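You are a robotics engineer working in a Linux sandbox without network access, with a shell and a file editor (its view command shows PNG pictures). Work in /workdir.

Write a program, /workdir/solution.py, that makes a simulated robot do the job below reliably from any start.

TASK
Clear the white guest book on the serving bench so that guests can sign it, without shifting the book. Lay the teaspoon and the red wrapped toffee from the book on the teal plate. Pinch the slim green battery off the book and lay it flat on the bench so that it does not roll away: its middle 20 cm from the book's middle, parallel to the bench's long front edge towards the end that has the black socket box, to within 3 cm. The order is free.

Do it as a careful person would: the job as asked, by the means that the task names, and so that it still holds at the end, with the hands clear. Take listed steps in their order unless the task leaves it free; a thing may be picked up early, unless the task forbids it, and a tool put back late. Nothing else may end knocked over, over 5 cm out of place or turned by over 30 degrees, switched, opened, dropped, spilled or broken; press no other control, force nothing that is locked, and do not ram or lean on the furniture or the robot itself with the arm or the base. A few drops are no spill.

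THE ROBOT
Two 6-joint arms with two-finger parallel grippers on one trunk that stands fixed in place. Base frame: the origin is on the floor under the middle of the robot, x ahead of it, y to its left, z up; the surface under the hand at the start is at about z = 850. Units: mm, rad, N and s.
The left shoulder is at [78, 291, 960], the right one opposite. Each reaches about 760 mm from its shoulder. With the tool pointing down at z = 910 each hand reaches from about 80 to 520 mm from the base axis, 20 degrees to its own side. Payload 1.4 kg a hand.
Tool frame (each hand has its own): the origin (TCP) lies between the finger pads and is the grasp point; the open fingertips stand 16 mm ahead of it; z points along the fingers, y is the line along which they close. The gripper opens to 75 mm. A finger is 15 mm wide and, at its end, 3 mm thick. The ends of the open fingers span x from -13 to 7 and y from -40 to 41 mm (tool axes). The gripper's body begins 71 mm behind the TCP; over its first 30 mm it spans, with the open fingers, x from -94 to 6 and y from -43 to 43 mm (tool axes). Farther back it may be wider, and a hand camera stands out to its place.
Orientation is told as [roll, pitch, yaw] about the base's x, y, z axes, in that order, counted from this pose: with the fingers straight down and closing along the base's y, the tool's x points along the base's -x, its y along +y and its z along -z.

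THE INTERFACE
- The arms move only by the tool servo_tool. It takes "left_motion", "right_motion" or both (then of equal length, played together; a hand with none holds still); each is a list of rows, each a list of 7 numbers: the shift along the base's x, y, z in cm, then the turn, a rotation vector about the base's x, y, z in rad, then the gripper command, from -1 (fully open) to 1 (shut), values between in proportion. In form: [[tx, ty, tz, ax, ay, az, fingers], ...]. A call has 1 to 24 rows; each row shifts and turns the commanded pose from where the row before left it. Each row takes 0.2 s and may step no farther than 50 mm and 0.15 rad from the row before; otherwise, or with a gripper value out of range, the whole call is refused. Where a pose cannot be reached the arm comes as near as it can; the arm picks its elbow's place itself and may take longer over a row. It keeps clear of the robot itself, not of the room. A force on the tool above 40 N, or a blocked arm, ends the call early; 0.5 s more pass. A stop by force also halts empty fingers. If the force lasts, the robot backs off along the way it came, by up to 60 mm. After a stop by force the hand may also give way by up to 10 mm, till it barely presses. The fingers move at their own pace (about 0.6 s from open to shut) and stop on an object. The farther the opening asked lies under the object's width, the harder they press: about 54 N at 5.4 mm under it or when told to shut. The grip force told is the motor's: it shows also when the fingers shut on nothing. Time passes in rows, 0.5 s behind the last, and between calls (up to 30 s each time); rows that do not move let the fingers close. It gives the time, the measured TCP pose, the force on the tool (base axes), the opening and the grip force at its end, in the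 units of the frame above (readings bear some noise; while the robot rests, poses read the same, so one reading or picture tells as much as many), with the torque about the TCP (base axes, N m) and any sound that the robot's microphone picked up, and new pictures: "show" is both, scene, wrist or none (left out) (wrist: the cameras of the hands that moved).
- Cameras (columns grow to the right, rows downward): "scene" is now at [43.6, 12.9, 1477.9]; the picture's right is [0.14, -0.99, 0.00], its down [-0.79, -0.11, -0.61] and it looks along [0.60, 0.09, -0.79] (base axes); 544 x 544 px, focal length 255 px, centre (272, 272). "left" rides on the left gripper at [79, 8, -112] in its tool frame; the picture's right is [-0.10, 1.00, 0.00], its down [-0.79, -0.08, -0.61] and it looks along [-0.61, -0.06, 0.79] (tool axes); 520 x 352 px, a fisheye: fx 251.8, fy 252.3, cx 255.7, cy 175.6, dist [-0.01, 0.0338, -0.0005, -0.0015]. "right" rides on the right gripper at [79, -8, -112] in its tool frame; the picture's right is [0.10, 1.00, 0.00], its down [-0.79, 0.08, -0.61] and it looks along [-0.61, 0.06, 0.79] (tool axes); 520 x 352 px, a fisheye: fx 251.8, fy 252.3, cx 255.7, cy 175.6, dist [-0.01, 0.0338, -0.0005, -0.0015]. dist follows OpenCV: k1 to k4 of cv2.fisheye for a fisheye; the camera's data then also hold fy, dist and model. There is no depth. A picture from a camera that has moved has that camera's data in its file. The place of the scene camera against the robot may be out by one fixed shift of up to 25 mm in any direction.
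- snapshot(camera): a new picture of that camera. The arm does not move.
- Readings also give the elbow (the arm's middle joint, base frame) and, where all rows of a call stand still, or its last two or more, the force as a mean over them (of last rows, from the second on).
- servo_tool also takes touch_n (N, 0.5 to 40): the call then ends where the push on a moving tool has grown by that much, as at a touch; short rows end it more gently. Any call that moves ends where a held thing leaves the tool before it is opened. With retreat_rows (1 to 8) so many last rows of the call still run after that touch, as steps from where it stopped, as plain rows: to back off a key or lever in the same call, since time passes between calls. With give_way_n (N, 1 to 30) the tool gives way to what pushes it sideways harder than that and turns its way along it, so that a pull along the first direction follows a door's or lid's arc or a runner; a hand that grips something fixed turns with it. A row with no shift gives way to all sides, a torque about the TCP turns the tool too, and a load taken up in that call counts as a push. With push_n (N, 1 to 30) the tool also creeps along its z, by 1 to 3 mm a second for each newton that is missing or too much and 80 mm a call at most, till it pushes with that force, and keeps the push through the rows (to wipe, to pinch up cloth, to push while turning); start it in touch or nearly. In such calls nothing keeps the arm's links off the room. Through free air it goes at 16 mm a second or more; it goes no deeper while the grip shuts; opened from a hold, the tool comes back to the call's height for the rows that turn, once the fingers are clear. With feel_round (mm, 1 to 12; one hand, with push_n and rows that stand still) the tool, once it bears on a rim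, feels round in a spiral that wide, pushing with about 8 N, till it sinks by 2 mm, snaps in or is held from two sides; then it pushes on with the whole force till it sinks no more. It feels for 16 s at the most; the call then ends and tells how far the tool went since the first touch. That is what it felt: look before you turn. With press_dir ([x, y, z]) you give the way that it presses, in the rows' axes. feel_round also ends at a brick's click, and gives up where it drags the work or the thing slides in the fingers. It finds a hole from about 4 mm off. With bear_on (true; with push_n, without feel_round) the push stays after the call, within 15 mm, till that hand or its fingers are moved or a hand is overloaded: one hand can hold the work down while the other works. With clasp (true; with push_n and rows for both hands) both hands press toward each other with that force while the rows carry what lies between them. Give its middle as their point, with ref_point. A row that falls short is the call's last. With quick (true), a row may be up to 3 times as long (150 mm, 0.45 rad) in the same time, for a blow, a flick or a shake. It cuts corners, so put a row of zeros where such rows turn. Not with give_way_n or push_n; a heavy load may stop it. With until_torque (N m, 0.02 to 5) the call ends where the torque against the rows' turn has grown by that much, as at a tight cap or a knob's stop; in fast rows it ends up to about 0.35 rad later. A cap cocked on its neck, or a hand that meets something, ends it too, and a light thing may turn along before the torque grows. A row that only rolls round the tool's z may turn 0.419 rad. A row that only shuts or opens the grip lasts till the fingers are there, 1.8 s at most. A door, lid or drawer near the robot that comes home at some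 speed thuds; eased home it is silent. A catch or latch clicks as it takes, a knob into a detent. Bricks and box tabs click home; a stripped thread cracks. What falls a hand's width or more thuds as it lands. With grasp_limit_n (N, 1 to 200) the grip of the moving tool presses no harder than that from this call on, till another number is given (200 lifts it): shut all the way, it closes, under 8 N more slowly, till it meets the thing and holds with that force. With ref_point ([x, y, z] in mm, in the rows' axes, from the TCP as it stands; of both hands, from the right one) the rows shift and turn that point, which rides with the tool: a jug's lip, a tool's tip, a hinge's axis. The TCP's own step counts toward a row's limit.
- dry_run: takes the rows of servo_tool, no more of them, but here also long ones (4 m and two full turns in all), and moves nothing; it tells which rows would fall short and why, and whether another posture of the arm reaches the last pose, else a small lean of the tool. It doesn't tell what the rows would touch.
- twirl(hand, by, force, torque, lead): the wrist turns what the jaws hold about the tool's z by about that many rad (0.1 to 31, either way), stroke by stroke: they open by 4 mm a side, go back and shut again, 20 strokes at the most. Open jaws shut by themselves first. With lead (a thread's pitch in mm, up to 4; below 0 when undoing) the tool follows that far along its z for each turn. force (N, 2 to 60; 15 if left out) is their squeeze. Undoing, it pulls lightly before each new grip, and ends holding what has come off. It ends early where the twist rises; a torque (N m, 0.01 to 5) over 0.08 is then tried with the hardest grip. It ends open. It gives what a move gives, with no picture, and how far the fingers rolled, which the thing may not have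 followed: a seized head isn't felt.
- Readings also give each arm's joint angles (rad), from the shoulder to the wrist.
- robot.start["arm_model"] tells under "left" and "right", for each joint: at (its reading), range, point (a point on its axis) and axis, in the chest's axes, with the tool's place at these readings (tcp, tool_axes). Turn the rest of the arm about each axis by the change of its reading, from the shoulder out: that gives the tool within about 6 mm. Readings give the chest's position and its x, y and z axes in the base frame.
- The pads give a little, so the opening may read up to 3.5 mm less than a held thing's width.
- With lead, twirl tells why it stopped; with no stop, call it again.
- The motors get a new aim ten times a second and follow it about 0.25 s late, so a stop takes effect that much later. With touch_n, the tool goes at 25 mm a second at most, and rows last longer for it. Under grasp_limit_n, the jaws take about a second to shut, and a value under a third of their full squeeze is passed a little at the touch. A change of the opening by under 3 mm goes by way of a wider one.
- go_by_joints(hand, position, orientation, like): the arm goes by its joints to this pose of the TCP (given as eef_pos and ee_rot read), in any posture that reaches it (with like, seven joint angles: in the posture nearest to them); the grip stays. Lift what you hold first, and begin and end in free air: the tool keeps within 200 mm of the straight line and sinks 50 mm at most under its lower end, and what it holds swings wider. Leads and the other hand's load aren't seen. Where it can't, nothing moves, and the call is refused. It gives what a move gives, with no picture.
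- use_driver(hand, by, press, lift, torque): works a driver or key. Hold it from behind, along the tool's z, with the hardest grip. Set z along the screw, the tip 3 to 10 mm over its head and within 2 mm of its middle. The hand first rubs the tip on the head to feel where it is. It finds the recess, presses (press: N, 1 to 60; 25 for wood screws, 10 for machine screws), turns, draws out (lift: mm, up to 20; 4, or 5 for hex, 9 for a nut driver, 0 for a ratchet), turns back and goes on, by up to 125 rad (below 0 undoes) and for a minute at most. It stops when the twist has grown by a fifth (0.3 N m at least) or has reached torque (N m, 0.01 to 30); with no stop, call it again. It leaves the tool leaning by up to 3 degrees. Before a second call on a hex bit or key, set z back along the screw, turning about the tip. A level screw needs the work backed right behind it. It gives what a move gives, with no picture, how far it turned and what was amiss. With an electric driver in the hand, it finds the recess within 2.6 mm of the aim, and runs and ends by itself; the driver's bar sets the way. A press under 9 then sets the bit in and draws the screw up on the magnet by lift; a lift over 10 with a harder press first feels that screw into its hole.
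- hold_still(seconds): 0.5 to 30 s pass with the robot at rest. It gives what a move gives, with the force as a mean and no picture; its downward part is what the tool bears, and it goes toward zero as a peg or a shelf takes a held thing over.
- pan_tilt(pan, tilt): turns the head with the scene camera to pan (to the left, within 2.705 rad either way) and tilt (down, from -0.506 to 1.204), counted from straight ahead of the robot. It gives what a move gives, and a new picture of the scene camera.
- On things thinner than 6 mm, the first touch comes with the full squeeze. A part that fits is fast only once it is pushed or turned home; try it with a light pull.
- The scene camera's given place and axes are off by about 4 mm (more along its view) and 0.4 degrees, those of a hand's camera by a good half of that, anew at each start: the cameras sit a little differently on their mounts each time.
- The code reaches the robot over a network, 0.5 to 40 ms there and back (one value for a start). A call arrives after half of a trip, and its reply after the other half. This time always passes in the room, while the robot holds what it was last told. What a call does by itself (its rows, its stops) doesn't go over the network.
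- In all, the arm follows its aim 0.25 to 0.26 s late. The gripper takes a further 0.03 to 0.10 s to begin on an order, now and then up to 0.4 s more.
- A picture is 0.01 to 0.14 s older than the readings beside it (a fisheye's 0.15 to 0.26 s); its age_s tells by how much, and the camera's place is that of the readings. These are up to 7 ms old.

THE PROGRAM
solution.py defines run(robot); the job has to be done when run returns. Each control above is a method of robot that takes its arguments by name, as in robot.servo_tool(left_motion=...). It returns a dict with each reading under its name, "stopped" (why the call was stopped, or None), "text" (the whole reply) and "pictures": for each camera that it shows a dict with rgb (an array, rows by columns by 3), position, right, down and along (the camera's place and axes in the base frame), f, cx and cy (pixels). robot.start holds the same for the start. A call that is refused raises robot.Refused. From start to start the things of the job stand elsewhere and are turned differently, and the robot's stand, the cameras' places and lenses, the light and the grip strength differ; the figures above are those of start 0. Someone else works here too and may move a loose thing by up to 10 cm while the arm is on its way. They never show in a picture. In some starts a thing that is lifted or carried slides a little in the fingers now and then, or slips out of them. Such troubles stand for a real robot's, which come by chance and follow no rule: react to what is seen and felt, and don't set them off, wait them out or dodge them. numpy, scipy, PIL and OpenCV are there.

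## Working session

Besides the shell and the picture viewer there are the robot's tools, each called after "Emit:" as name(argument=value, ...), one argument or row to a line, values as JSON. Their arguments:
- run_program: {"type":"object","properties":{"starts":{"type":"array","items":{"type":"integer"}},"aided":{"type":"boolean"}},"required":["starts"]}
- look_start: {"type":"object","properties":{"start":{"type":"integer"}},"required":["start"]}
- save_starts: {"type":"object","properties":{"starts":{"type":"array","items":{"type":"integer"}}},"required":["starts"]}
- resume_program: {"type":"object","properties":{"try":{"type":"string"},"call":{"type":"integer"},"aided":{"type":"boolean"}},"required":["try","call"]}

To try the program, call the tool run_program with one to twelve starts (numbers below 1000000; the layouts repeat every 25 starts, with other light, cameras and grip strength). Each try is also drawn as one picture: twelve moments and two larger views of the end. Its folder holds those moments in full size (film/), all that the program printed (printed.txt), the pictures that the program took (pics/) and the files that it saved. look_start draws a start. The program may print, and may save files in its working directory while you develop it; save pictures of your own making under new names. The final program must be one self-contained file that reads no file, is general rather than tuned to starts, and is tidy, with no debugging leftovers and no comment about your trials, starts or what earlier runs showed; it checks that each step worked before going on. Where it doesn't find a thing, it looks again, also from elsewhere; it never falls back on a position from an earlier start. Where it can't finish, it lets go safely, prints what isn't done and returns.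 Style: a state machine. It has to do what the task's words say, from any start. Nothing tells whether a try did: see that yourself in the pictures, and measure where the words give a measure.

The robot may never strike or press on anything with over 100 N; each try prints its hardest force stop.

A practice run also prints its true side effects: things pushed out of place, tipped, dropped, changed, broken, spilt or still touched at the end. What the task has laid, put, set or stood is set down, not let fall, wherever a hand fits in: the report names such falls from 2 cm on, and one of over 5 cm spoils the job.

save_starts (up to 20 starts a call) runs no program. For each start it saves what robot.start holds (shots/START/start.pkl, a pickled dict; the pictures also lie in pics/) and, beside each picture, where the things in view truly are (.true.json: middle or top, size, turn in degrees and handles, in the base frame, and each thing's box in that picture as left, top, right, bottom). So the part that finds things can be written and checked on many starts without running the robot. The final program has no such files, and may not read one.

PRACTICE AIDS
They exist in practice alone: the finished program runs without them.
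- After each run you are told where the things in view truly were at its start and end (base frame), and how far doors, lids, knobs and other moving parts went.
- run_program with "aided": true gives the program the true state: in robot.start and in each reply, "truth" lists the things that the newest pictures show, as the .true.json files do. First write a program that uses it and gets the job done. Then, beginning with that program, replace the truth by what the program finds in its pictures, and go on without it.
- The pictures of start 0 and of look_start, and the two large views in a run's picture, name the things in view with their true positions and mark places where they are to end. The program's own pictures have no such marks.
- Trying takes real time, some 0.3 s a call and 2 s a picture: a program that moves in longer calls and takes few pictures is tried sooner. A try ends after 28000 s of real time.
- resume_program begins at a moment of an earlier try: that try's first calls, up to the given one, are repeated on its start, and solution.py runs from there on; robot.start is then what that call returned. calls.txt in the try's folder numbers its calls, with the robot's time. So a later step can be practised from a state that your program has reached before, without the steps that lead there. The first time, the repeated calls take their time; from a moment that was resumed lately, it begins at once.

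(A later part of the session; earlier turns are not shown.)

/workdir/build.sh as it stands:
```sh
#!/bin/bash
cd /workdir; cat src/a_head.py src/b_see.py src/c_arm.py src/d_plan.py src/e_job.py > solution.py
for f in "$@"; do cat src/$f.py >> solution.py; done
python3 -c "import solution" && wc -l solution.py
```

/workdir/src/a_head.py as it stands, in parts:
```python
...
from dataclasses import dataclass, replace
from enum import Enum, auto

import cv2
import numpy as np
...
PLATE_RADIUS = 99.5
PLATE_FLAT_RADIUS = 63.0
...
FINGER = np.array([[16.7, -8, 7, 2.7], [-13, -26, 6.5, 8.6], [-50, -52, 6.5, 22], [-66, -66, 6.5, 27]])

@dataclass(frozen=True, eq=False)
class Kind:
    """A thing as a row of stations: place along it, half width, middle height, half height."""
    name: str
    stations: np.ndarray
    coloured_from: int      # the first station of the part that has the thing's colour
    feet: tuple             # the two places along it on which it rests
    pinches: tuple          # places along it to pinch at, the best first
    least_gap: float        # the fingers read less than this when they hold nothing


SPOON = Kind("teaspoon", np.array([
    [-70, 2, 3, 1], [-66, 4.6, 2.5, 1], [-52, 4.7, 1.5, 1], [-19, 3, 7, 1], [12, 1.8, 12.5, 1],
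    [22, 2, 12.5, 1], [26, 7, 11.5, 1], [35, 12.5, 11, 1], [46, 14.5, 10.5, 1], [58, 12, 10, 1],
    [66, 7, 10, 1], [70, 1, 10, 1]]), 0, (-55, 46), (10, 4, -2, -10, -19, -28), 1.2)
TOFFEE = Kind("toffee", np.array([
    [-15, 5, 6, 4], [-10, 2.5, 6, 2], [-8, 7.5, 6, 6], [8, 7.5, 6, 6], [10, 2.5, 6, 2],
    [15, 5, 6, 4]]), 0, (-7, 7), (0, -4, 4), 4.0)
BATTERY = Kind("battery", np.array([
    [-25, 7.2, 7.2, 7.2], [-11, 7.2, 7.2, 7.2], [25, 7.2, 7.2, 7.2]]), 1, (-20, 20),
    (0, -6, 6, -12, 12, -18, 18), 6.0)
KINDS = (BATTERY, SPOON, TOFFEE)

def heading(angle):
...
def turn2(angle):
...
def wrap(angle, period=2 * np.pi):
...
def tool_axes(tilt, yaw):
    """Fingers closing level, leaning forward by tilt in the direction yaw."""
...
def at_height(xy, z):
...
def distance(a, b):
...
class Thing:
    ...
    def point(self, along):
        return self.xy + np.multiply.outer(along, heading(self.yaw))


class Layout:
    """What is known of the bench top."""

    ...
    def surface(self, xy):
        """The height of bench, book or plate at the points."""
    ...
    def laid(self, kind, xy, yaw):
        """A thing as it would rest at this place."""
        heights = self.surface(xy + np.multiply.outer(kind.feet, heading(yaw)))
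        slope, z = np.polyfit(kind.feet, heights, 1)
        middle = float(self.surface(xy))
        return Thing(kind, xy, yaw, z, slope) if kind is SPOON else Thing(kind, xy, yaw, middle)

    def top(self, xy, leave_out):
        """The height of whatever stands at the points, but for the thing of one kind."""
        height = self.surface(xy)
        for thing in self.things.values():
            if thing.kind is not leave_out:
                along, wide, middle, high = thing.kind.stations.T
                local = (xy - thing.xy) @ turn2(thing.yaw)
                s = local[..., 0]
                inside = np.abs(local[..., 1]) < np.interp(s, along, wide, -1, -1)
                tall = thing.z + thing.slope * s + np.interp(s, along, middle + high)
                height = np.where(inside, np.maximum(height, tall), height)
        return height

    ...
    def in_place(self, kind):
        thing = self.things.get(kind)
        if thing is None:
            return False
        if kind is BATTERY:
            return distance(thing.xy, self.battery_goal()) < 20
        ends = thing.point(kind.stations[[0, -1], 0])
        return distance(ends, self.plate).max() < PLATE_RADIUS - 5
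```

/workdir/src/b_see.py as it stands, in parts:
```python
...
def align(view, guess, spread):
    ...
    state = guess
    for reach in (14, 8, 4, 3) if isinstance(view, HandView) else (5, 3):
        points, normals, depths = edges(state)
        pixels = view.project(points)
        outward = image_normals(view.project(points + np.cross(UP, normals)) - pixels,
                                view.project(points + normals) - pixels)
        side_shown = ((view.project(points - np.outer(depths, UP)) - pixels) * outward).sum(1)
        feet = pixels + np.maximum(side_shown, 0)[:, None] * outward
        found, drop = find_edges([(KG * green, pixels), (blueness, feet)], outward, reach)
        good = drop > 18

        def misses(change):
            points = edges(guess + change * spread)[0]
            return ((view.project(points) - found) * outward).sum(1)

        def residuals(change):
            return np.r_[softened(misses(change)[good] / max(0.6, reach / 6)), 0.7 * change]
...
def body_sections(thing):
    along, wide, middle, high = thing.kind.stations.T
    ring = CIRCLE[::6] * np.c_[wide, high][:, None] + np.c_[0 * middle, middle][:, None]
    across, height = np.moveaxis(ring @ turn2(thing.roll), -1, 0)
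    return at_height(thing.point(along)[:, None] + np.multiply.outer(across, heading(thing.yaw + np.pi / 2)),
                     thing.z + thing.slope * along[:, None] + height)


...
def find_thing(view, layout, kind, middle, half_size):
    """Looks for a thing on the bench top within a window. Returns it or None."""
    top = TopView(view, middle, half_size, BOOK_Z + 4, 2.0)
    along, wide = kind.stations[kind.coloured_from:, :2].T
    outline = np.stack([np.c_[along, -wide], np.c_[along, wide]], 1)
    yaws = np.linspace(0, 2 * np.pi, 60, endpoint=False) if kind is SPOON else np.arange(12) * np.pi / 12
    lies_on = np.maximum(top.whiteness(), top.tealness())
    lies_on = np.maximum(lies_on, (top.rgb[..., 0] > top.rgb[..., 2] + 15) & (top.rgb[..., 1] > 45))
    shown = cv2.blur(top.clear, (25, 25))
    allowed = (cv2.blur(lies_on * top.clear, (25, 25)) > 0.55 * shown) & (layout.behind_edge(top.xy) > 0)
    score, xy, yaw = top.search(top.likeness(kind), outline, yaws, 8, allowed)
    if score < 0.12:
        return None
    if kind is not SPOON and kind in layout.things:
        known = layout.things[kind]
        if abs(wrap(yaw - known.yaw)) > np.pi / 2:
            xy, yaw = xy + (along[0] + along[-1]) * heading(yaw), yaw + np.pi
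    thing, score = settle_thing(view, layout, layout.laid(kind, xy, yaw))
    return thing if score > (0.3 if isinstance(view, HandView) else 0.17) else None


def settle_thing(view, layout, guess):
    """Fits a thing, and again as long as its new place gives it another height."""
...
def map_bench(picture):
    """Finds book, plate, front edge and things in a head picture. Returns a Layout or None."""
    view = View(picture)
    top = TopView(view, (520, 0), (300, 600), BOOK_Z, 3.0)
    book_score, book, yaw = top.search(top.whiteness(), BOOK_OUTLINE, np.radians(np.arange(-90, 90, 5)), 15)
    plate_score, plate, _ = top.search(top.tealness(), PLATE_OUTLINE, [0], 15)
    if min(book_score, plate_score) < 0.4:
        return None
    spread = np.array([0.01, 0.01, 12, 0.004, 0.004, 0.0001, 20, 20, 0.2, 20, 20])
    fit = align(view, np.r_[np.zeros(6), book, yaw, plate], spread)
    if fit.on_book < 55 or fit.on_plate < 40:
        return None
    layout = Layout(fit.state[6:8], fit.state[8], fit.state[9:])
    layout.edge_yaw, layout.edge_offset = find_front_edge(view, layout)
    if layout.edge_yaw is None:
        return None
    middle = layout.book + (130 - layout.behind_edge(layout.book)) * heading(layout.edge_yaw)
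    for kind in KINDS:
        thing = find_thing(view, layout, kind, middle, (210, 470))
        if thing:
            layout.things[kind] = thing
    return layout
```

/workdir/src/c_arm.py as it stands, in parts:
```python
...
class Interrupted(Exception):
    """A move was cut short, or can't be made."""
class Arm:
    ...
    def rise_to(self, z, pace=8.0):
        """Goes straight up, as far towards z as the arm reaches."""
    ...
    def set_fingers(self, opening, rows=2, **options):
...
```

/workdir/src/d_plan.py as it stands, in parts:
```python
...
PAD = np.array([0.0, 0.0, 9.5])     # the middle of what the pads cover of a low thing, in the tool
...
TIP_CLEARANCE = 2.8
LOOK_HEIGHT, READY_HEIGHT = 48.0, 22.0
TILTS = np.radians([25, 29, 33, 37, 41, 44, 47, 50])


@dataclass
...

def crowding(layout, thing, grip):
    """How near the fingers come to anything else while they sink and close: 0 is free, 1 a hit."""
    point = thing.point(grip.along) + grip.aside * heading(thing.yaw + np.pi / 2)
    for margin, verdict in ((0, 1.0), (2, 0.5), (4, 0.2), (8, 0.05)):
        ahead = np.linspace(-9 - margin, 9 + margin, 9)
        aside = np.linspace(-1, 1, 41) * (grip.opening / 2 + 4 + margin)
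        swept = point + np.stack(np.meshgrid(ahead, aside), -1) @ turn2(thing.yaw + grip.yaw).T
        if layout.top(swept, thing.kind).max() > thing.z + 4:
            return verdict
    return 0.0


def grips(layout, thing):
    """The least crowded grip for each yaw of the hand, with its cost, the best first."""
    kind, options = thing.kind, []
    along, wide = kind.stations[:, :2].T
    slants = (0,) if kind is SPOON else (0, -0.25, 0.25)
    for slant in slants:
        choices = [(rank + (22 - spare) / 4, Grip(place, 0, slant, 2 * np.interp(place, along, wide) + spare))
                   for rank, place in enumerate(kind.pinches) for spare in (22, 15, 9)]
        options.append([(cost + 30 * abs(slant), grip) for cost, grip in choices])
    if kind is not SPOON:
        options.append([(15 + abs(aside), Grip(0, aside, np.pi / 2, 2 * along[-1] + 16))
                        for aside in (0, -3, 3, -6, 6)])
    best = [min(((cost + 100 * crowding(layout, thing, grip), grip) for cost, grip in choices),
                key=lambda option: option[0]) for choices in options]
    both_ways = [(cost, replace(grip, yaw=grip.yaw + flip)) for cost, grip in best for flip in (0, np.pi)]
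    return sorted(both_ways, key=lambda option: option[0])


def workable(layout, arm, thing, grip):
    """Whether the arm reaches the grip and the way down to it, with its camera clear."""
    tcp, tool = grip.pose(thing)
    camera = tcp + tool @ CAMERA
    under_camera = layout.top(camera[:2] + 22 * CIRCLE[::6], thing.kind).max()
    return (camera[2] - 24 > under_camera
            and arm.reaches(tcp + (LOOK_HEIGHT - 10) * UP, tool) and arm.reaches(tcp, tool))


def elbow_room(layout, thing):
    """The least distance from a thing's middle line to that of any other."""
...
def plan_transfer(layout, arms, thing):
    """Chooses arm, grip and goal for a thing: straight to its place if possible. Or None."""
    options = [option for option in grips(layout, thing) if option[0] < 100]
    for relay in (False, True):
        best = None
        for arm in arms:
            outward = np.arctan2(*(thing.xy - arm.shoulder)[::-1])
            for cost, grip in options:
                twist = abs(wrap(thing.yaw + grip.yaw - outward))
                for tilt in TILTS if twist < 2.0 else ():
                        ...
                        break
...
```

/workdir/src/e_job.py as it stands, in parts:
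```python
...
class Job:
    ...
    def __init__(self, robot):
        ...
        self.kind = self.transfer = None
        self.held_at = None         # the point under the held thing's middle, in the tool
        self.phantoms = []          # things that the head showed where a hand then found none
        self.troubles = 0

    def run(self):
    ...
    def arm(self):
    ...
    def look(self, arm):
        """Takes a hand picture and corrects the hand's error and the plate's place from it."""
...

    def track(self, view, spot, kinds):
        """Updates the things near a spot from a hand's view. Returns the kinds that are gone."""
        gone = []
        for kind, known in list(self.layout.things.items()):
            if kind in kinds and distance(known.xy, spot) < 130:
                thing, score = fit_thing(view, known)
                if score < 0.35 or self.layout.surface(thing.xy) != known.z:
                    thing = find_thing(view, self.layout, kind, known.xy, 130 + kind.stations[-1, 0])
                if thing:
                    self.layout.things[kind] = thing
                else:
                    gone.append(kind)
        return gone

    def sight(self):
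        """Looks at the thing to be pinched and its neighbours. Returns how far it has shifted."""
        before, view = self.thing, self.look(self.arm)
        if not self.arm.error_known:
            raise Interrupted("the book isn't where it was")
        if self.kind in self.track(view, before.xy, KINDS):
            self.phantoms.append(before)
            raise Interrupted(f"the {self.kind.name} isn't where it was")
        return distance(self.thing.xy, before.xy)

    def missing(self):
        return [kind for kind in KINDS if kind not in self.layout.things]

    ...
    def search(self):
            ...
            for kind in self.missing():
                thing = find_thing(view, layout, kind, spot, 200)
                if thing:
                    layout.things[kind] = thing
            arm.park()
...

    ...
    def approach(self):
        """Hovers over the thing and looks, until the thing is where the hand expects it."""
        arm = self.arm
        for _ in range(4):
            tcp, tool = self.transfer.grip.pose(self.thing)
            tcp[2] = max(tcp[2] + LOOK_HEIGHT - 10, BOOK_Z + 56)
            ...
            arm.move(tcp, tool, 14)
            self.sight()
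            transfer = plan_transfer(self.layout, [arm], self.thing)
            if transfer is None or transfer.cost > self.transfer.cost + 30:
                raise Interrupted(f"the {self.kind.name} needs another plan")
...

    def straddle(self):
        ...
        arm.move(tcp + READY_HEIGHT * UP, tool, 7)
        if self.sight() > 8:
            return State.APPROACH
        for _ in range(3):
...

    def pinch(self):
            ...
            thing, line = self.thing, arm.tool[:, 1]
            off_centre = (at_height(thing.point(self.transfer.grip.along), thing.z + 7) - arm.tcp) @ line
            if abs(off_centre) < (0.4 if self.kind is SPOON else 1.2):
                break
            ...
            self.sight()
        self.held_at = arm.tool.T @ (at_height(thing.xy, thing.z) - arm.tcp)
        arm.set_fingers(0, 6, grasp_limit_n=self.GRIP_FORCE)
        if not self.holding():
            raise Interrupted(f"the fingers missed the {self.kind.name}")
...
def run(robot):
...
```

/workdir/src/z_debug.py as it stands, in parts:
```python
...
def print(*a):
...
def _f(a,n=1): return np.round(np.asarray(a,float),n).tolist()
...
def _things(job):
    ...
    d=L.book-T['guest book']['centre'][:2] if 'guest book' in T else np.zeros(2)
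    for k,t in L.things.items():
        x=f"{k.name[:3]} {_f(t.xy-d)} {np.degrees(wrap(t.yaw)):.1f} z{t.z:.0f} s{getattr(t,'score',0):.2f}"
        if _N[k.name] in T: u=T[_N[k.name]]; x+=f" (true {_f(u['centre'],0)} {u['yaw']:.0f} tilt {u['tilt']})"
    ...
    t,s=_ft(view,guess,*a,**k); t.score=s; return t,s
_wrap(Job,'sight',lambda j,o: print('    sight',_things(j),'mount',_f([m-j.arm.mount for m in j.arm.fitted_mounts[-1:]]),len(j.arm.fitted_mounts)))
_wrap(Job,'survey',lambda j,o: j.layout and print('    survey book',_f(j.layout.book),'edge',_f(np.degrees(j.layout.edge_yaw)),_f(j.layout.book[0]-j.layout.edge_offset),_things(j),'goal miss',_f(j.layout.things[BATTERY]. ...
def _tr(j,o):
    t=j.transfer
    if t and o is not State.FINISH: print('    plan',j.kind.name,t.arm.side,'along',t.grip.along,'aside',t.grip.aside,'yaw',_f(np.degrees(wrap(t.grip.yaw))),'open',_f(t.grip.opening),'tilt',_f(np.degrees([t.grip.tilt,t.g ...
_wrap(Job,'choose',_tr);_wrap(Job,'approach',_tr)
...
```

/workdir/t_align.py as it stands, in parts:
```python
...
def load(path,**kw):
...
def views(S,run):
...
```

```bash
cd /workdir; sed -i 's/(KG \* green, pixels)/(green, pixels)/; /^KG = /d' src/b_see.py; cat > t_score.py <<'E'
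import sys,glob,numpy as np
from multiprocessing import Pool
from t_align import load,views
N={'teaspoon':'SPOON','wrapped toffee':'TOFFEE','aa battery':'BATTERY'}
def work(run):
    S=load('src/b_see.py'); out=[]; rng=np.random.default_rng(0)
    for e,v,T,side,rep in list(views(S,run))[::int(sys.argv[2])]:
        if rep[side+'_grasp_force']>5: continue
        s=e['state']; off=s[6:8]-T['guest book']['centre'][:2]; L=S.Layout(s[6:8],s[8],s[9:]); L.edge_yaw,L.edge_offset=e['edge']
        tcp=np.array(rep[side+'_eef_pos'])+s[:3]
        for name,k in N.items():
            k=getattr(S,k); t=T[name]; xy=np.array(t['centre'][:2])+off
            if S.distance(xy,tcp[:2])>45: continue
            th,sc=S.settle_thing(v,L,L.laid(k,xy+rng.normal(size=2)*2,np.radians(t['yaw'])))
            d=rng.normal(size=2); d*=35/np.linalg.norm(d)
            fa,fs=S.settle_thing(v,L,L.laid(k,xy+d,np.radians(t['yaw'])))
            out.append((k.name,run[5:],e['n'],round(tcp[2]),sc,(th.xy-xy)@S.turn2(th.yaw),np.degrees(S.wrap(th.yaw))-t['yaw'],fs if S.distance(fa.xy,xy)>8 else 0,t['tilt'],(fa.xy-xy).round()))
    return out
if __name__=='__main__':
    runs=[r for p in sys.argv[1].split(',') for r in sorted(glob.glob(f'runs/{p}*'))]
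    with Pool(2) as p: res=sum(p.map(work,runs),[])
    for k in ('teaspoon','toffee','battery'):
        R=[r for r in res if r[0]==k]; sc=np.array([r[4] for r in R]); er=np.array([r[5] for r in R])
        print(k,len(R),'score pct',np.percentile(sc,[0,5,25,50,100]).round(2),'err',er.mean(0).round(1),er.std(0).round(1),'yaw',np.std([r[6] for r in R]).round(1),'false',np.percentile([r[7] for r in R],[50,90,100]).round(2))
        for r in R:
            if r[4]<.36 or np.abs(r[5]*[1,3]).max()>5 or r[7]>.3: print('   ',r[1:4],round(r[4],2),r[5].round(1),round(r[6],1),'false',round(r[7],2),r[9],'tilt',r[8])
E
time python3 t_score.py 016 1
```

```text
teaspoon 57 score pct [0.35 0.38 0.44 0.55 0.68] err [-0.4  0.8] [2.2 3.1] yaw 0.5 false [0.   0.38 0.61]
    ('016_start2', 47, 922) 0.63 [0.2 0.6] -0.8 false 0.42 [ 6. 17.] tilt 0
    ('016_start2', 63, 880) 0.55 [0.2 0. ] -0.0 false 0.34 [12.  2.] tilt 0
    ('016_start3', 149, 919) 0.55 [-0.4  0.9] -0.5 false 0.36 [-3. 20.] tilt 0
    ('016_start4', 73, 877) 0.55 [-4.4 18. ] 0.3 false 0.56 [-1. 18.] tilt 3
    ('016_start4', 76, 923) 0.6 [ 3.1 15.4] -0.9 false 0.6 [-0. 16.] tilt 3
    ('016_start4', 87, 878) 0.59 [ 5.8 -1.2] -0.4 false 0 [-2. -1.] tilt 3
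    ('016_start4', 105, 876) 0.58 [ 3.5 -1. ] 0.1 false 0.41 [19. -2.] tilt 3
    ('016_start5', 80, 879) 0.35 [-2.1  0.9] 0.0 false 0.2 [-32.   3.] tilt 0
    ('016_start5', 84, 881) 0.36 [-2.4  0.7] 0.0 false 0.16 [37.  4.] tilt 0
    ('016_start6', 123, 922) 0.63 [-0.4  0.9] -0.5 false 0.4 [-2. 19.] tilt 0
    ('016_start7', 52, 917) 0.57 [-3.6  1.7] -0.7 false 0.0 [90. 43.] tilt 0
    ('016_start7', 69, 921) 0.61 [-10.9   1.6] 2.4 false 0.61 [-10.   3.] tilt 13
    ('016_start7', 79, 882) 0.38 [-0.6 -0.5] 0.6 false 0.33 [10.  0.] tilt 13
toffee 41 score pct [0.   0.75 0.77 0.8  0.88] err [-0.4  0. ] [0.5 0.3] yaw 1.2 false [0.   0.   0.01]
    ('016_start7', 96, 905) 0.0 [ 0.  -0.4] -3.4 false 0.0 [ 32. -21.] tilt 0
battery 58 score pct [0.2  0.24 0.43 0.46 0.73] err [-1.4 -0. ] [0.6 0.5] yaw 1.3 false [0.   0.   0.32]
    ('016_start3', 23, 882) 0.2 [-2.6  0.5] 3.4 false 0.0 [  5. -19.] tilt 7
    ('016_start3', 32, 892) 0.33 [-2.1 -0.3] 1.3 false 0.0 [ 5. 21.] tilt 7
    ('016_start3', 65, 881) 0.2 [-1.3  1. ] 1.1 false 0.0 [20. 35.] tilt 7
    ('016_start3', 86, 882) 0.25 [-2.2 -0.1] 0.9 false 0.0 [ 1. 22.] tilt 7
    ('016_start3', 107, 881) 0.24 [-1.3  0.1] 0.7 false 0.0 [16. 30.] tilt 7
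    ('016_start3', 135, 882) 0.24 [-1.2  0.7] 1.7 false 0.0 [17. 32.] tilt 7
    ('016_start6', 40, 880) 0.33 [-1.3  0.6] 0.0 false 0.0 [35. 26.] tilt 13
    ('016_start6', 86, 920) 0.48 [-0.4  0.2] -4.0 false 0.32 [8. 2.] tilt 13
    ('016_start6', 109, 882) 0.3 [-1.6 -2.3] 0.0 false 0.0 [27. 22.] tilt 13
real	0m40.070s
user	1m12.382s
sys	0m4.614s
```

```bash
cd /workdir; python3 - <<'E'
p='src/a_head.py'; s=open(p).read()
s=s.replace("""    least_gap: float        # the fingers read less than this when they hold nothing
""","""    least_gap: float        # the fingers read less than this when they hold nothing
    least_score: float      # a poorer match with a picture isn't the thing
""")
s=s.replace("(10, 4, -2, -10, -19, -28), 1.2)","(10, 4, -2, -10, -19, -28, 44), 1.2, 0.3)")
s=s.replace("(0, -4, 4), 4.0)","(0, -4, 4), 4.0, 0.17)")
s=s.replace("-18, 18), 6.0)","-18, 18), 6.0, 0.17)")
s=s.replace('''        return self.xy + np.multiply.outer(along, heading(self.yaw))
''','''        return self.xy + np.multiply.outer(along, heading(self.yaw))

    def ground(self, along):
        return self.z + self.slope * np.asarray(along)
''')
s=s.replace("tall = thing.z + thing.slope * s + np.interp","tall = thing.ground(s) + np.interp")
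a=s.index("        heights = self.surface(xy + np"); b=s.index("    def top(self")
s=s[:a]+'''        thing = Thing(kind, xy, yaw, float(self.surface(xy)))
        if kind is SPOON:
            thing.slope, thing.z = np.polyfit(kind.feet, self.surface(thing.point(kind.feet)), 1)
        return thing

'''+s[b:]
s=s.replace('''        ends = thing.point(kind.stations[[0, -1], 0])
        return distance(ends, self.plate).max() < PLATE_RADIUS - 5
''','''        return distance(thing.point(kind.feet), self.plate).max() < PLATE_FLAT_RADIUS + 8
''')
open(p,'w').write(s)

p='src/b_see.py'; s=open(p).read()
s=s.replace("thing.z + thing.slope * along[:, None] + height","thing.ground(along)[:, None] + height")
s=s.replace('''within a window. Returns it or None."""''','''within a window. Returns the best match and its score."""''')
s=s.replace('''    if score < 0.12:
        return None
''','''    if score < 0.08:
        return None, 0.0
''')
s=s.replace('''    thing, score = settle_thing(view, layout, layout.laid(kind, xy, yaw))
    return thing if score > (0.3 if isinstance(view, HandView) else 0.17) else None
''','''    return settle_thing(view, layout, layout.laid(kind, xy, yaw))
''')
s=s.replace('''        thing = find_thing(view, layout, kind, middle, (210, 470))
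        if thing:
''','''        thing, score = find_thing(view, layout, kind, middle, (210, 470))
        if score > kind.least_score:
''')
open(p,'w').write(s)

p='src/d_plan.py'; s=open(p).read()
a=s.index("@dataclass\nclass Grip"); b=s.index("@dataclass\nclass Transfer")
s=s[:a]+'''@dataclass
class Grip:
    """A way to pinch a thing: where along it, the hand's yaw against it, opening and tilt."""
    along: float
    aside: float
    yaw: float
    opening: float
    lift: float = 0.0       # how much higher than usual the fingertips stay
    tilt: float = 0.0

    def tips(self, thing):
        """The point under the pads' middle, at the height of the fingertips."""
        point = thing.point(self.along) + self.aside * heading(thing.yaw + np.pi / 2)
        return at_height(point, thing.ground(self.along) + TIP_CLEARANCE + self.lift)

    def pose(self, thing):
        tool = tool_axes(self.tilt, thing.yaw + self.yaw)
        tip_drop = -(tool @ [FINGER[0, 2], 0, FINGER[0, 0]])[2]
        return self.tips(thing) - at_height((tool @ PAD)[:2], -tip_drop), tool


'''+s[b:]
a=s.index("def crowding("); b=s.index("def workable(")
s=s[:a]+'''def crowding(layout, thing, grip):
    """How near the fingers come to anything else while they sink and close: 0 is free, 1 a hit."""
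    tips = grip.tips(thing)
    for margin, verdict in ((0, 1.0), (2, 0.5), (4, 0.2), (8, 0.05)):
        ahead = np.linspace(-25 - margin, 9 + margin, 14)
        aside = np.linspace(-1, 1, 41) * (grip.opening / 2 + 4 + margin)
        swept = tips[:2] + np.stack(np.meshgrid(ahead, aside), -1) @ turn2(thing.yaw + grip.yaw).T
        underside = tips[2] + 1.2 * np.maximum(-9 - margin - ahead, 0)
        if np.any(layout.top(swept, thing.kind) > underside + 0.4 * margin):
            return verdict
    return 0.0


def grips(layout, thing):
    """The least crowded grip for each yaw of the hand, with its cost, the best first."""
    kind, options = thing.kind, []
    along, wide, middle, high = kind.stations.T

    def lifts(place):
        return [lift for lift in (0, 3, 6) if lift <= max(np.interp(place, along, middle) - 3, 0)]

    for yaw in (0, np.pi):
        for slant in (0,) if kind is SPOON else (0, -0.25, 0.25):
            options.append([(rank + (22 - spare) / 4 + 30 * abs(slant) + 2 * lift,
                             Grip(place, 0, yaw + slant, 2 * np.interp(place, along, wide) + spare, lift))
                            for rank, place in enumerate(kind.pinches)
                            for spare in (22, 15, 9) for lift in lifts(place)])
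        if kind is not SPOON:
            options.append([(15 + abs(aside) + 2 * lift, Grip(0, aside, yaw + np.pi / 2, 2 * along[-1] + 16, lift))
                            for aside in (0, -3, 3, -6, 6) for lift in lifts(0)])
    bests = []
    for choices in options:
        best = (100, None)
        for cost, grip in sorted(choices, key=cheapest):
            if cost < best[0]:
                best = min(best, (cost + 100 * crowding(layout, thing, grip), grip), key=cheapest)
        bests.append(best)
    return sorted((best for best in bests if best[1]), key=cheapest)


'''+s[b:]
s=s.replace("TILTS = np.radians([25, 29, 33, 37, 41, 44, 47, 50])\n","TILTS = np.radians([25, 29, 33, 37, 41, 44, 47, 50])\ncheapest = itemgetter(0)\n")
s=s.replace("key=lambda option: option[0]","key=cheapest")
s=s.replace("    options = [option for option in grips(layout, thing) if option[0] < 100]\n","    options = grips(layout, thing)\n")
open(p,'w').write(s)
p='src/a_head.py'; s=open(p).read()
s=s.replace("from enum import Enum, auto\n","from enum import Enum, auto\nfrom operator import itemgetter\n")
open(p,'w').write(s)

p='src/e_job.py'; s=open(p).read()
a=s.index("    def track("); b=s.index("    def missing(")
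s=s[:a]+'''    def track(self, view, spot, kinds):
        """Updates the things near a spot from a hand's view. Returns the kinds that it shows."""
        layout, shown = self.layout, []
        for kind, known in list(layout.things.items()):
            if kind in kinds and distance(known.xy, spot) < 130:
                thing, score = settle_thing(view, layout, known)
                if score < (0.5 if kind is SPOON else 0.35):
                    found = find_thing(view, layout, kind, known.xy, 130 + kind.stations[-1, 0])
                    thing, score = max((thing, score), found, key=itemgetter(1))
                if score > kind.least_score:
                    layout.things[kind] = thing
                    shown.append(kind)
        return shown

    def sight(self, must_show=True):
        """Looks at the thing to be pinched and its neighbours. Returns how far it has shifted."""
        before, view = self.thing, self.look(self.arm)
        if not self.arm.error_known:
            raise Interrupted("the book isn't where it was")
        if self.kind not in self.track(view, before.xy, KINDS) and must_show:
            self.phantoms.append(before)
            raise Interrupted(f"the {self.kind.name} isn't where it was")
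        return distance(self.thing.xy, before.xy)

'''+s[b:]
s=s.replace('''                thing = find_thing(view, layout, kind, spot, 200)
                if thing:
''','''                thing, score = find_thing(view, layout, kind, spot, 200)
                if score > kind.least_score + 0.1:
''')
s=s.replace('''            if self.sight() > 8:
                arm.rise_to(''','''            if self.sight(must_show=False) > 8:
                arm.rise_to(''')
s=s.replace('''line)
            self.sight()
''','''line)
            self.sight(must_show=False)
''')
s=s.replace('''            off_centre = (at_height(thing.point(self.transfer.grip.along), thing.z + 7) - arm.tcp) @ line
''','''            off_centre = (at_height(thing.point(along), thing.ground(along) + 7) - arm.tcp) @ line
''')
s=s.replace('''        arm = self.arm
        for _ in range(10):
''','''        arm, along = self.arm, self.transfer.grip.along
        for _ in range(10):
''')
s=s.replace("(at_height(thing.xy, thing.z) - arm.tcp)","(at_height(thing.xy, thing.ground(self.kind.feet).min()) - arm.tcp)")
s=s.replace('''            if kind in self.layout.things and not self.layout.in_place(kind) \\
                    and self.attempts[kind] < self.MOST_ATTEMPTS:
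''','''            done = kind in self.laid and self.layout.in_place(kind)
            if kind in self.layout.things and not done and self.attempts[kind] < self.MOST_ATTEMPTS:
''')
s=s.replace('''        self.phantoms = []''','''        self.laid = set()           # the kinds that were last set down, not dropped
        self.phantoms = []''')
s=s.replace('''        arm.set_fingers(0, 6, grasp_limit_n=self.GRIP_FORCE)
''','''        self.laid.discard(self.kind)
        arm.set_fingers(0, 6, grasp_limit_n=self.GRIP_FORCE)
''')
s=s.replace('''        self.held_at = None
        width = arm.gap
''','''        self.held_at = None
        self.laid.add(self.kind)
        width = arm.gap
''')
open(p,'w').write(s)
p='src/z_debug.py'; s=open(p).read()
s=s.replace("'open',_f(t.grip.opening),","'open',_f(t.grip.opening),'lift',t.grip.lift,")
s=s.replace("lambda j,o: print('    sight'","lambda j,o,**k: print('    sight'")
s=s.replace("for k,t in L.things.items():\n        x=","for k,t in sorted(L.things.items(),key=lambda i:i[0] is not job.kind):\n        x=")
open(p,'w').write(s)
E
cat > summ.py <<'E'
"""summ.py run-prefix : end state from the logged truth"""
import sys,glob,pickle,numpy as np
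for p in sys.argv[1:]:
  for run in sorted(glob.glob(f'runs/{p}*'),key=lambda r:int(r.split('start')[1])):
    d=pickle.load(open(run+'/log.pkl','rb')); T0={t['name']:t for t in d['start']['truth']}; T=dict(T0)
    for n,k,r in d['log']:
        for t in r.get('truth',[]): T[t['name']]=t; T0.setdefault(t['name'],t)
    c=lambda n,T=T:np.array(T[n]['centre'][:2]); b=c('guest book'); pl=c('side plate')
    tr=[l for l in open(run+'/printed.txt').read().split('\n') if l and '!!' not in l and not l.startswith('Done')]
    print(run[5:],f"t{r['t']:.0f} book",b-c('guest book',T0),T['guest book']['yaw'],'plate',pl-c('side plate',T0),'| bat',c('aa battery')-b+[0,200],'| spoon',c('teaspoon')-pl,'tilt',T['teaspoon']['tilt'],'| tof',c('wrapped toffee')-pl,'tilt',T['wrapped toffee']['tilt'],[l[:60] for l in tr])
E
./build.sh z_debug; python3 summ.py 015 016 | cut -c1-200; cat t_plan.py | head -30
```

```text
1298 solution.py
015_start0 t170 book [0. 0.] 0.0 plate [0. 0.] | bat [ 0. 10.] | spoon [8. 1.] tilt 5 | tof [  3. -48.] tilt 0 ['[0.0 #0] SURVEY', '      move [290.0, 450.0, 1010.0] err [1.1, 1.3, -1.2] [0.3,', '    
015_start1 t158 book [0. 0.] 0.0 plate [0. 0.] | bat [ 4. -1.] | spoon [ 9. -1.] tilt 0 | tof [29. 40.] tilt 0 ['[0.0 #0] SURVEY', '      move [290.0, 450.0, 1010.0] err [0.2, 0.7, -2.2] [-0.1', '    
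015_start18 t150 book [0. 0.] 0.0 plate [0. 1.] | bat [12. 13.] | spoon [9. 0.] tilt 0 | tof [  1. -47.] tilt 0 ['[0.0 #0] SURVEY', '      move [290.0, 450.0, 1010.0] err [-0.8, -0.9, -1.6] [0.', '   
016_start2 t162 book [0. 0.] 0.0 plate [0. 0.] | bat [ 4. -4.] | spoon [8. 0.] tilt 0 | tof [  2. -46.] tilt 0 []
016_start3 t428 book [0. 0.] 0.0 plate [0. 0.] | bat [ 40. 169.] | spoon [8. 1.] tilt 0 | tof [  0. -45.] tilt 0 ["straddle: the battery isn't where it was", "straddle: the battery isn't where it was"
016_start4 t229 book [0. 0.] 0.0 plate [0. 0.] | bat [3. 1.] | spoon [-4.  1.] tilt 2 | tof [  2. -47.] tilt 0 ['carry: stopped in row 16 (left hand): the held thing left th', "pinch: the teaspoon isn
016_start5 t209 book [0. 0.] 0.0 plate [0. 0.] | bat [0. 0.] | spoon [11. -1.] tilt 3 | tof [  8. -47.] tilt 0 []
016_start6 t424 book [0. 0.] 0.0 plate [ 0. -1.] | bat [  0. 142.] | spoon [7. 1.] tilt 0 | tof [  0. -46.] tilt 0 ["straddle: the battery isn't where it was", "straddle: the battery isn't where it wa
016_start7 t227 book [0. 0.] 0.0 plate [0. 0.] | bat [ 4. -1.] | spoon [ 4. -1.] tilt 5 | tof [25. 40.] tilt 0 ['carry: stopped in row 6 (left hand): the held thing left the', 'carry: stopped in row 1
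import json,pickle,time
from solution import *
class R: pass
for i in range(25):
    r=R(); r.start=pickle.load(open(f'shots/{i}/start.pkl','rb'))
    T={t['name']:t for c in ('scene','left','right') for t in json.load(open(f'shots/{i}/pics/000_{c}.true.json'))['things']}
    xy=lambda n: np.array(T[n]['centre'][:2])
    L=Layout(xy('guest book'),0,xy('side plate')); L.edge_yaw=0; L.edge_offset=T['serving bench left end']['top'][0]-140
    for k,n in((SPOON,'teaspoon'),(TOFFEE,'wrapped toffee'),(BATTERY,'aa battery')): L.things[k]=Thing(k,xy(n),0,861.)
    arms=[Arm(r,s) for s in('left','right')]; out=[]
    for k in KINDS:
        t0=time.time(); t=plan_transfer(L,arms,L.things[k])
        if not t: out.append('NONE'); continue
        out.append(f"{t.arm.side[0]} a{t.grip.along} y{np.degrees(wrap(t.grip.yaw)):.0f} t{np.degrees(t.grip.tilt):.0f}/{np.degrees(t.goal_tilt):.0f} g{(t.goal.xy-(L.battery_goal() if k is BATTERY else L.plate)).round()} {np.degrees(t.goal.yaw):.0f} c{t.cost:.0f} {time.time()-t0:.1f}s"); L.things[k]=t.goal
    print(i,' | '.join(out))
```

```bash
cd /workdir; python3 t_plan.py | cut -c1-200
```

```text
0 r a0 y0 t29/29 g[0. 0.] 0 c5 1.4s | l a10 y0 t25/25 g[6. 0.] 0 c3 0.0s | l a0 y0 t25/25 g[  0. -46.] 0 c3 0.1s
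1 r a0 y0 t25/25 g[0. 0.] 0 c2 0.6s | l a10 y0 t37/37 g[6. 0.] 0 c9 0.4s | l a0 y0 t44/37 g[  0. -46.] 0 c12 1.3s
2 r a0 y0 t25/25 g[0. 0.] 0 c3 1.0s | l a10 y0 t25/25 g[6. 0.] 0 c4 0.1s | l a0 y0 t29/29 g[  0. -46.] 0 c6 0.4s
3 r a0 y0 t29/29 g[0. 0.] 0 c5 1.3s | l a10 y0 t25/25 g[6. 0.] 0 c3 0.1s | l a0 y0 t25/25 g[  0. -46.] 0 c3 0.1s
4 r a0 y0 t25/25 g[0. 0.] 0 c2 0.6s | l a10 y0 t37/37 g[6. 0.] 0 c9 0.4s | l a0 y0 t41/37 g[  0. -46.] 0 c11 1.4s
5 r a0 y0 t29/29 g[0. 0.] 0 c4 0.5s | l a10 y0 t41/41 g[6. 0.] 0 c10 0.2s | l a0 y0 t44/37 g[  0. -46.] 0 c12 0.8s
6 r a0 y0 t41/41 g[0. 0.] 0 c10 1.8s | l a10 y0 t29/29 g[6. 0.] 0 c4 0.1s | l a0 y0 t29/29 g[  0. -46.] 0 c5 0.1s
7 r a0 y0 t25/25 g[0. 0.] 0 c3 1.4s | l a10 y0 t25/25 g[6. 0.] 0 c3 0.1s | l a0 y0 t29/29 g[  0. -46.] 0 c6 0.3s
8 r a0 y0 t25/25 g[0. 0.] 0 c3 1.5s | l a10 y0 t25/25 g[6. 0.] 0 c4 0.3s | l a0 y0 t25/25 g[  0. -46.] 0 c4 0.3s
9 r a0 y0 t25/25 g[0. 0.] 0 c2 0.6s | l a10 y0 t33/33 g[6. 0.] 0 c7 0.2s | l a0 y0 t41/37 g[  0. -46.] 0 c11 1.1s
10 r a0 y0 t25/25 g[0. 0.] 0 c3 2.6s | l a10 y0 t25/25 g[6. 0.] 0 c3 0.1s | l a0 y0 t25/25 g[  0. -46.] 0 c4 0.2s
11 r a0 y0 t25/25 g[0. 0.] 0 c3 1.4s | l a10 y0 t25/25 g[6. 0.] 0 c3 0.1s | l a0 y0 t29/29 g[  0. -46.] 0 c5 0.2s
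12 r a0 y0 t25/25 g[0. 0.] 0 c3 1.8s | l a10 y0 t25/25 g[6. 0.] 0 c3 0.0s | l a0 y0 t25/25 g[  0. -46.] 0 c4 0.1s
13 r a0 y0 t33/33 g[0. 0.] 0 c6 1.3s | l a10 y0 t25/25 g[6. 0.] 0 c3 0.0s | l a0 y0 t29/29 g[  0. -46.] 0 c5 0.1s
14 r a0 y0 t25/25 g[0. 0.] 0 c3 1.2s | l a10 y0 t25/25 g[6. 0.] 0 c4 0.1s | l a0 y0 t29/29 g[  0. -46.] 0 c6 0.3s
15 r a0 y0 t33/33 g[0. 0.] 0 c7 1.7s | l a10 y0 t25/25 g[6. 0.] 0 c3 0.0s | l a0 y0 t25/25 g[  0. -46.] 0 c3 0.1s
16 r a0 y0 t25/25 g[0. 0.] 0 c3 2.0s | l a10 y0 t25/25 g[6. 0.] 0 c3 0.0s | l a0 y0 t25/25 g[  0. -46.] 0 c3 0.2s
17 r a0 y0 t25/25 g[0. 0.] 0 c3 1.0s | l a10 y0 t33/33 g[6. 0.] 0 c7 0.2s | l a0 y0 t37/37 g[  0. -46.] 0 c9 0.5s
18 r a0 y0 t25/25 g[0. 0.] 0 c3 2.5s | l a10 y0 t25/25 g[6. 0.] 0 c3 0.1s | l a0 y0 t25/25 g[  0. -46.] 0 c4 0.3s
19 r a0 y0 t25/25 g[0. 0.] 0 c3 2.0s | l a10 y0 t25/25 g[6. 0.] 0 c3 0.0s | l a0 y0 t25/25 g[  0. -46.] 0 c3 0.1s
20 r a0 y0 t29/29 g[0. 0.] 0 c4 0.7s | l a10 y0 t41/41 g[6. 0.] 0 c11 0.4s | l a0 y0 t47/37 g[  0. -46.] 0 c14 1.3s
21 r a0 y0 t33/33 g[0. 0.] 0 c6 1.7s | l a10 y0 t29/29 g[6. 0.] 0 c5 0.1s | l a0 y0 t33/33 g[  0. -46.] 0 c7 0.2s
22 r a0 y0 t25/25 g[0. 0.] 0 c2 0.5s | l a10 y0 t37/37 g[6. 0.] 0 c9 0.4s | l a0 y0 t44/37 g[  0. -46.] 0 c13 1.5s
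23 r a0 y0 t25/25 g[0. 0.] 0 c3 1.6s | l a10 y0 t25/25 g[6. 0.] 0 c5 0.3s | l a0 y0 t25/25 g[  0. -46.] 0 c5 0.3s
24 r a0 y0 t25/25 g[0. 0.] 0 c3 2.3s | l a10 y0 t25/25 g[6. 0.] 0 c4 0.2s | l a0 y0 t25/25 g[  0. -46.] 0 c4 0.4s
```

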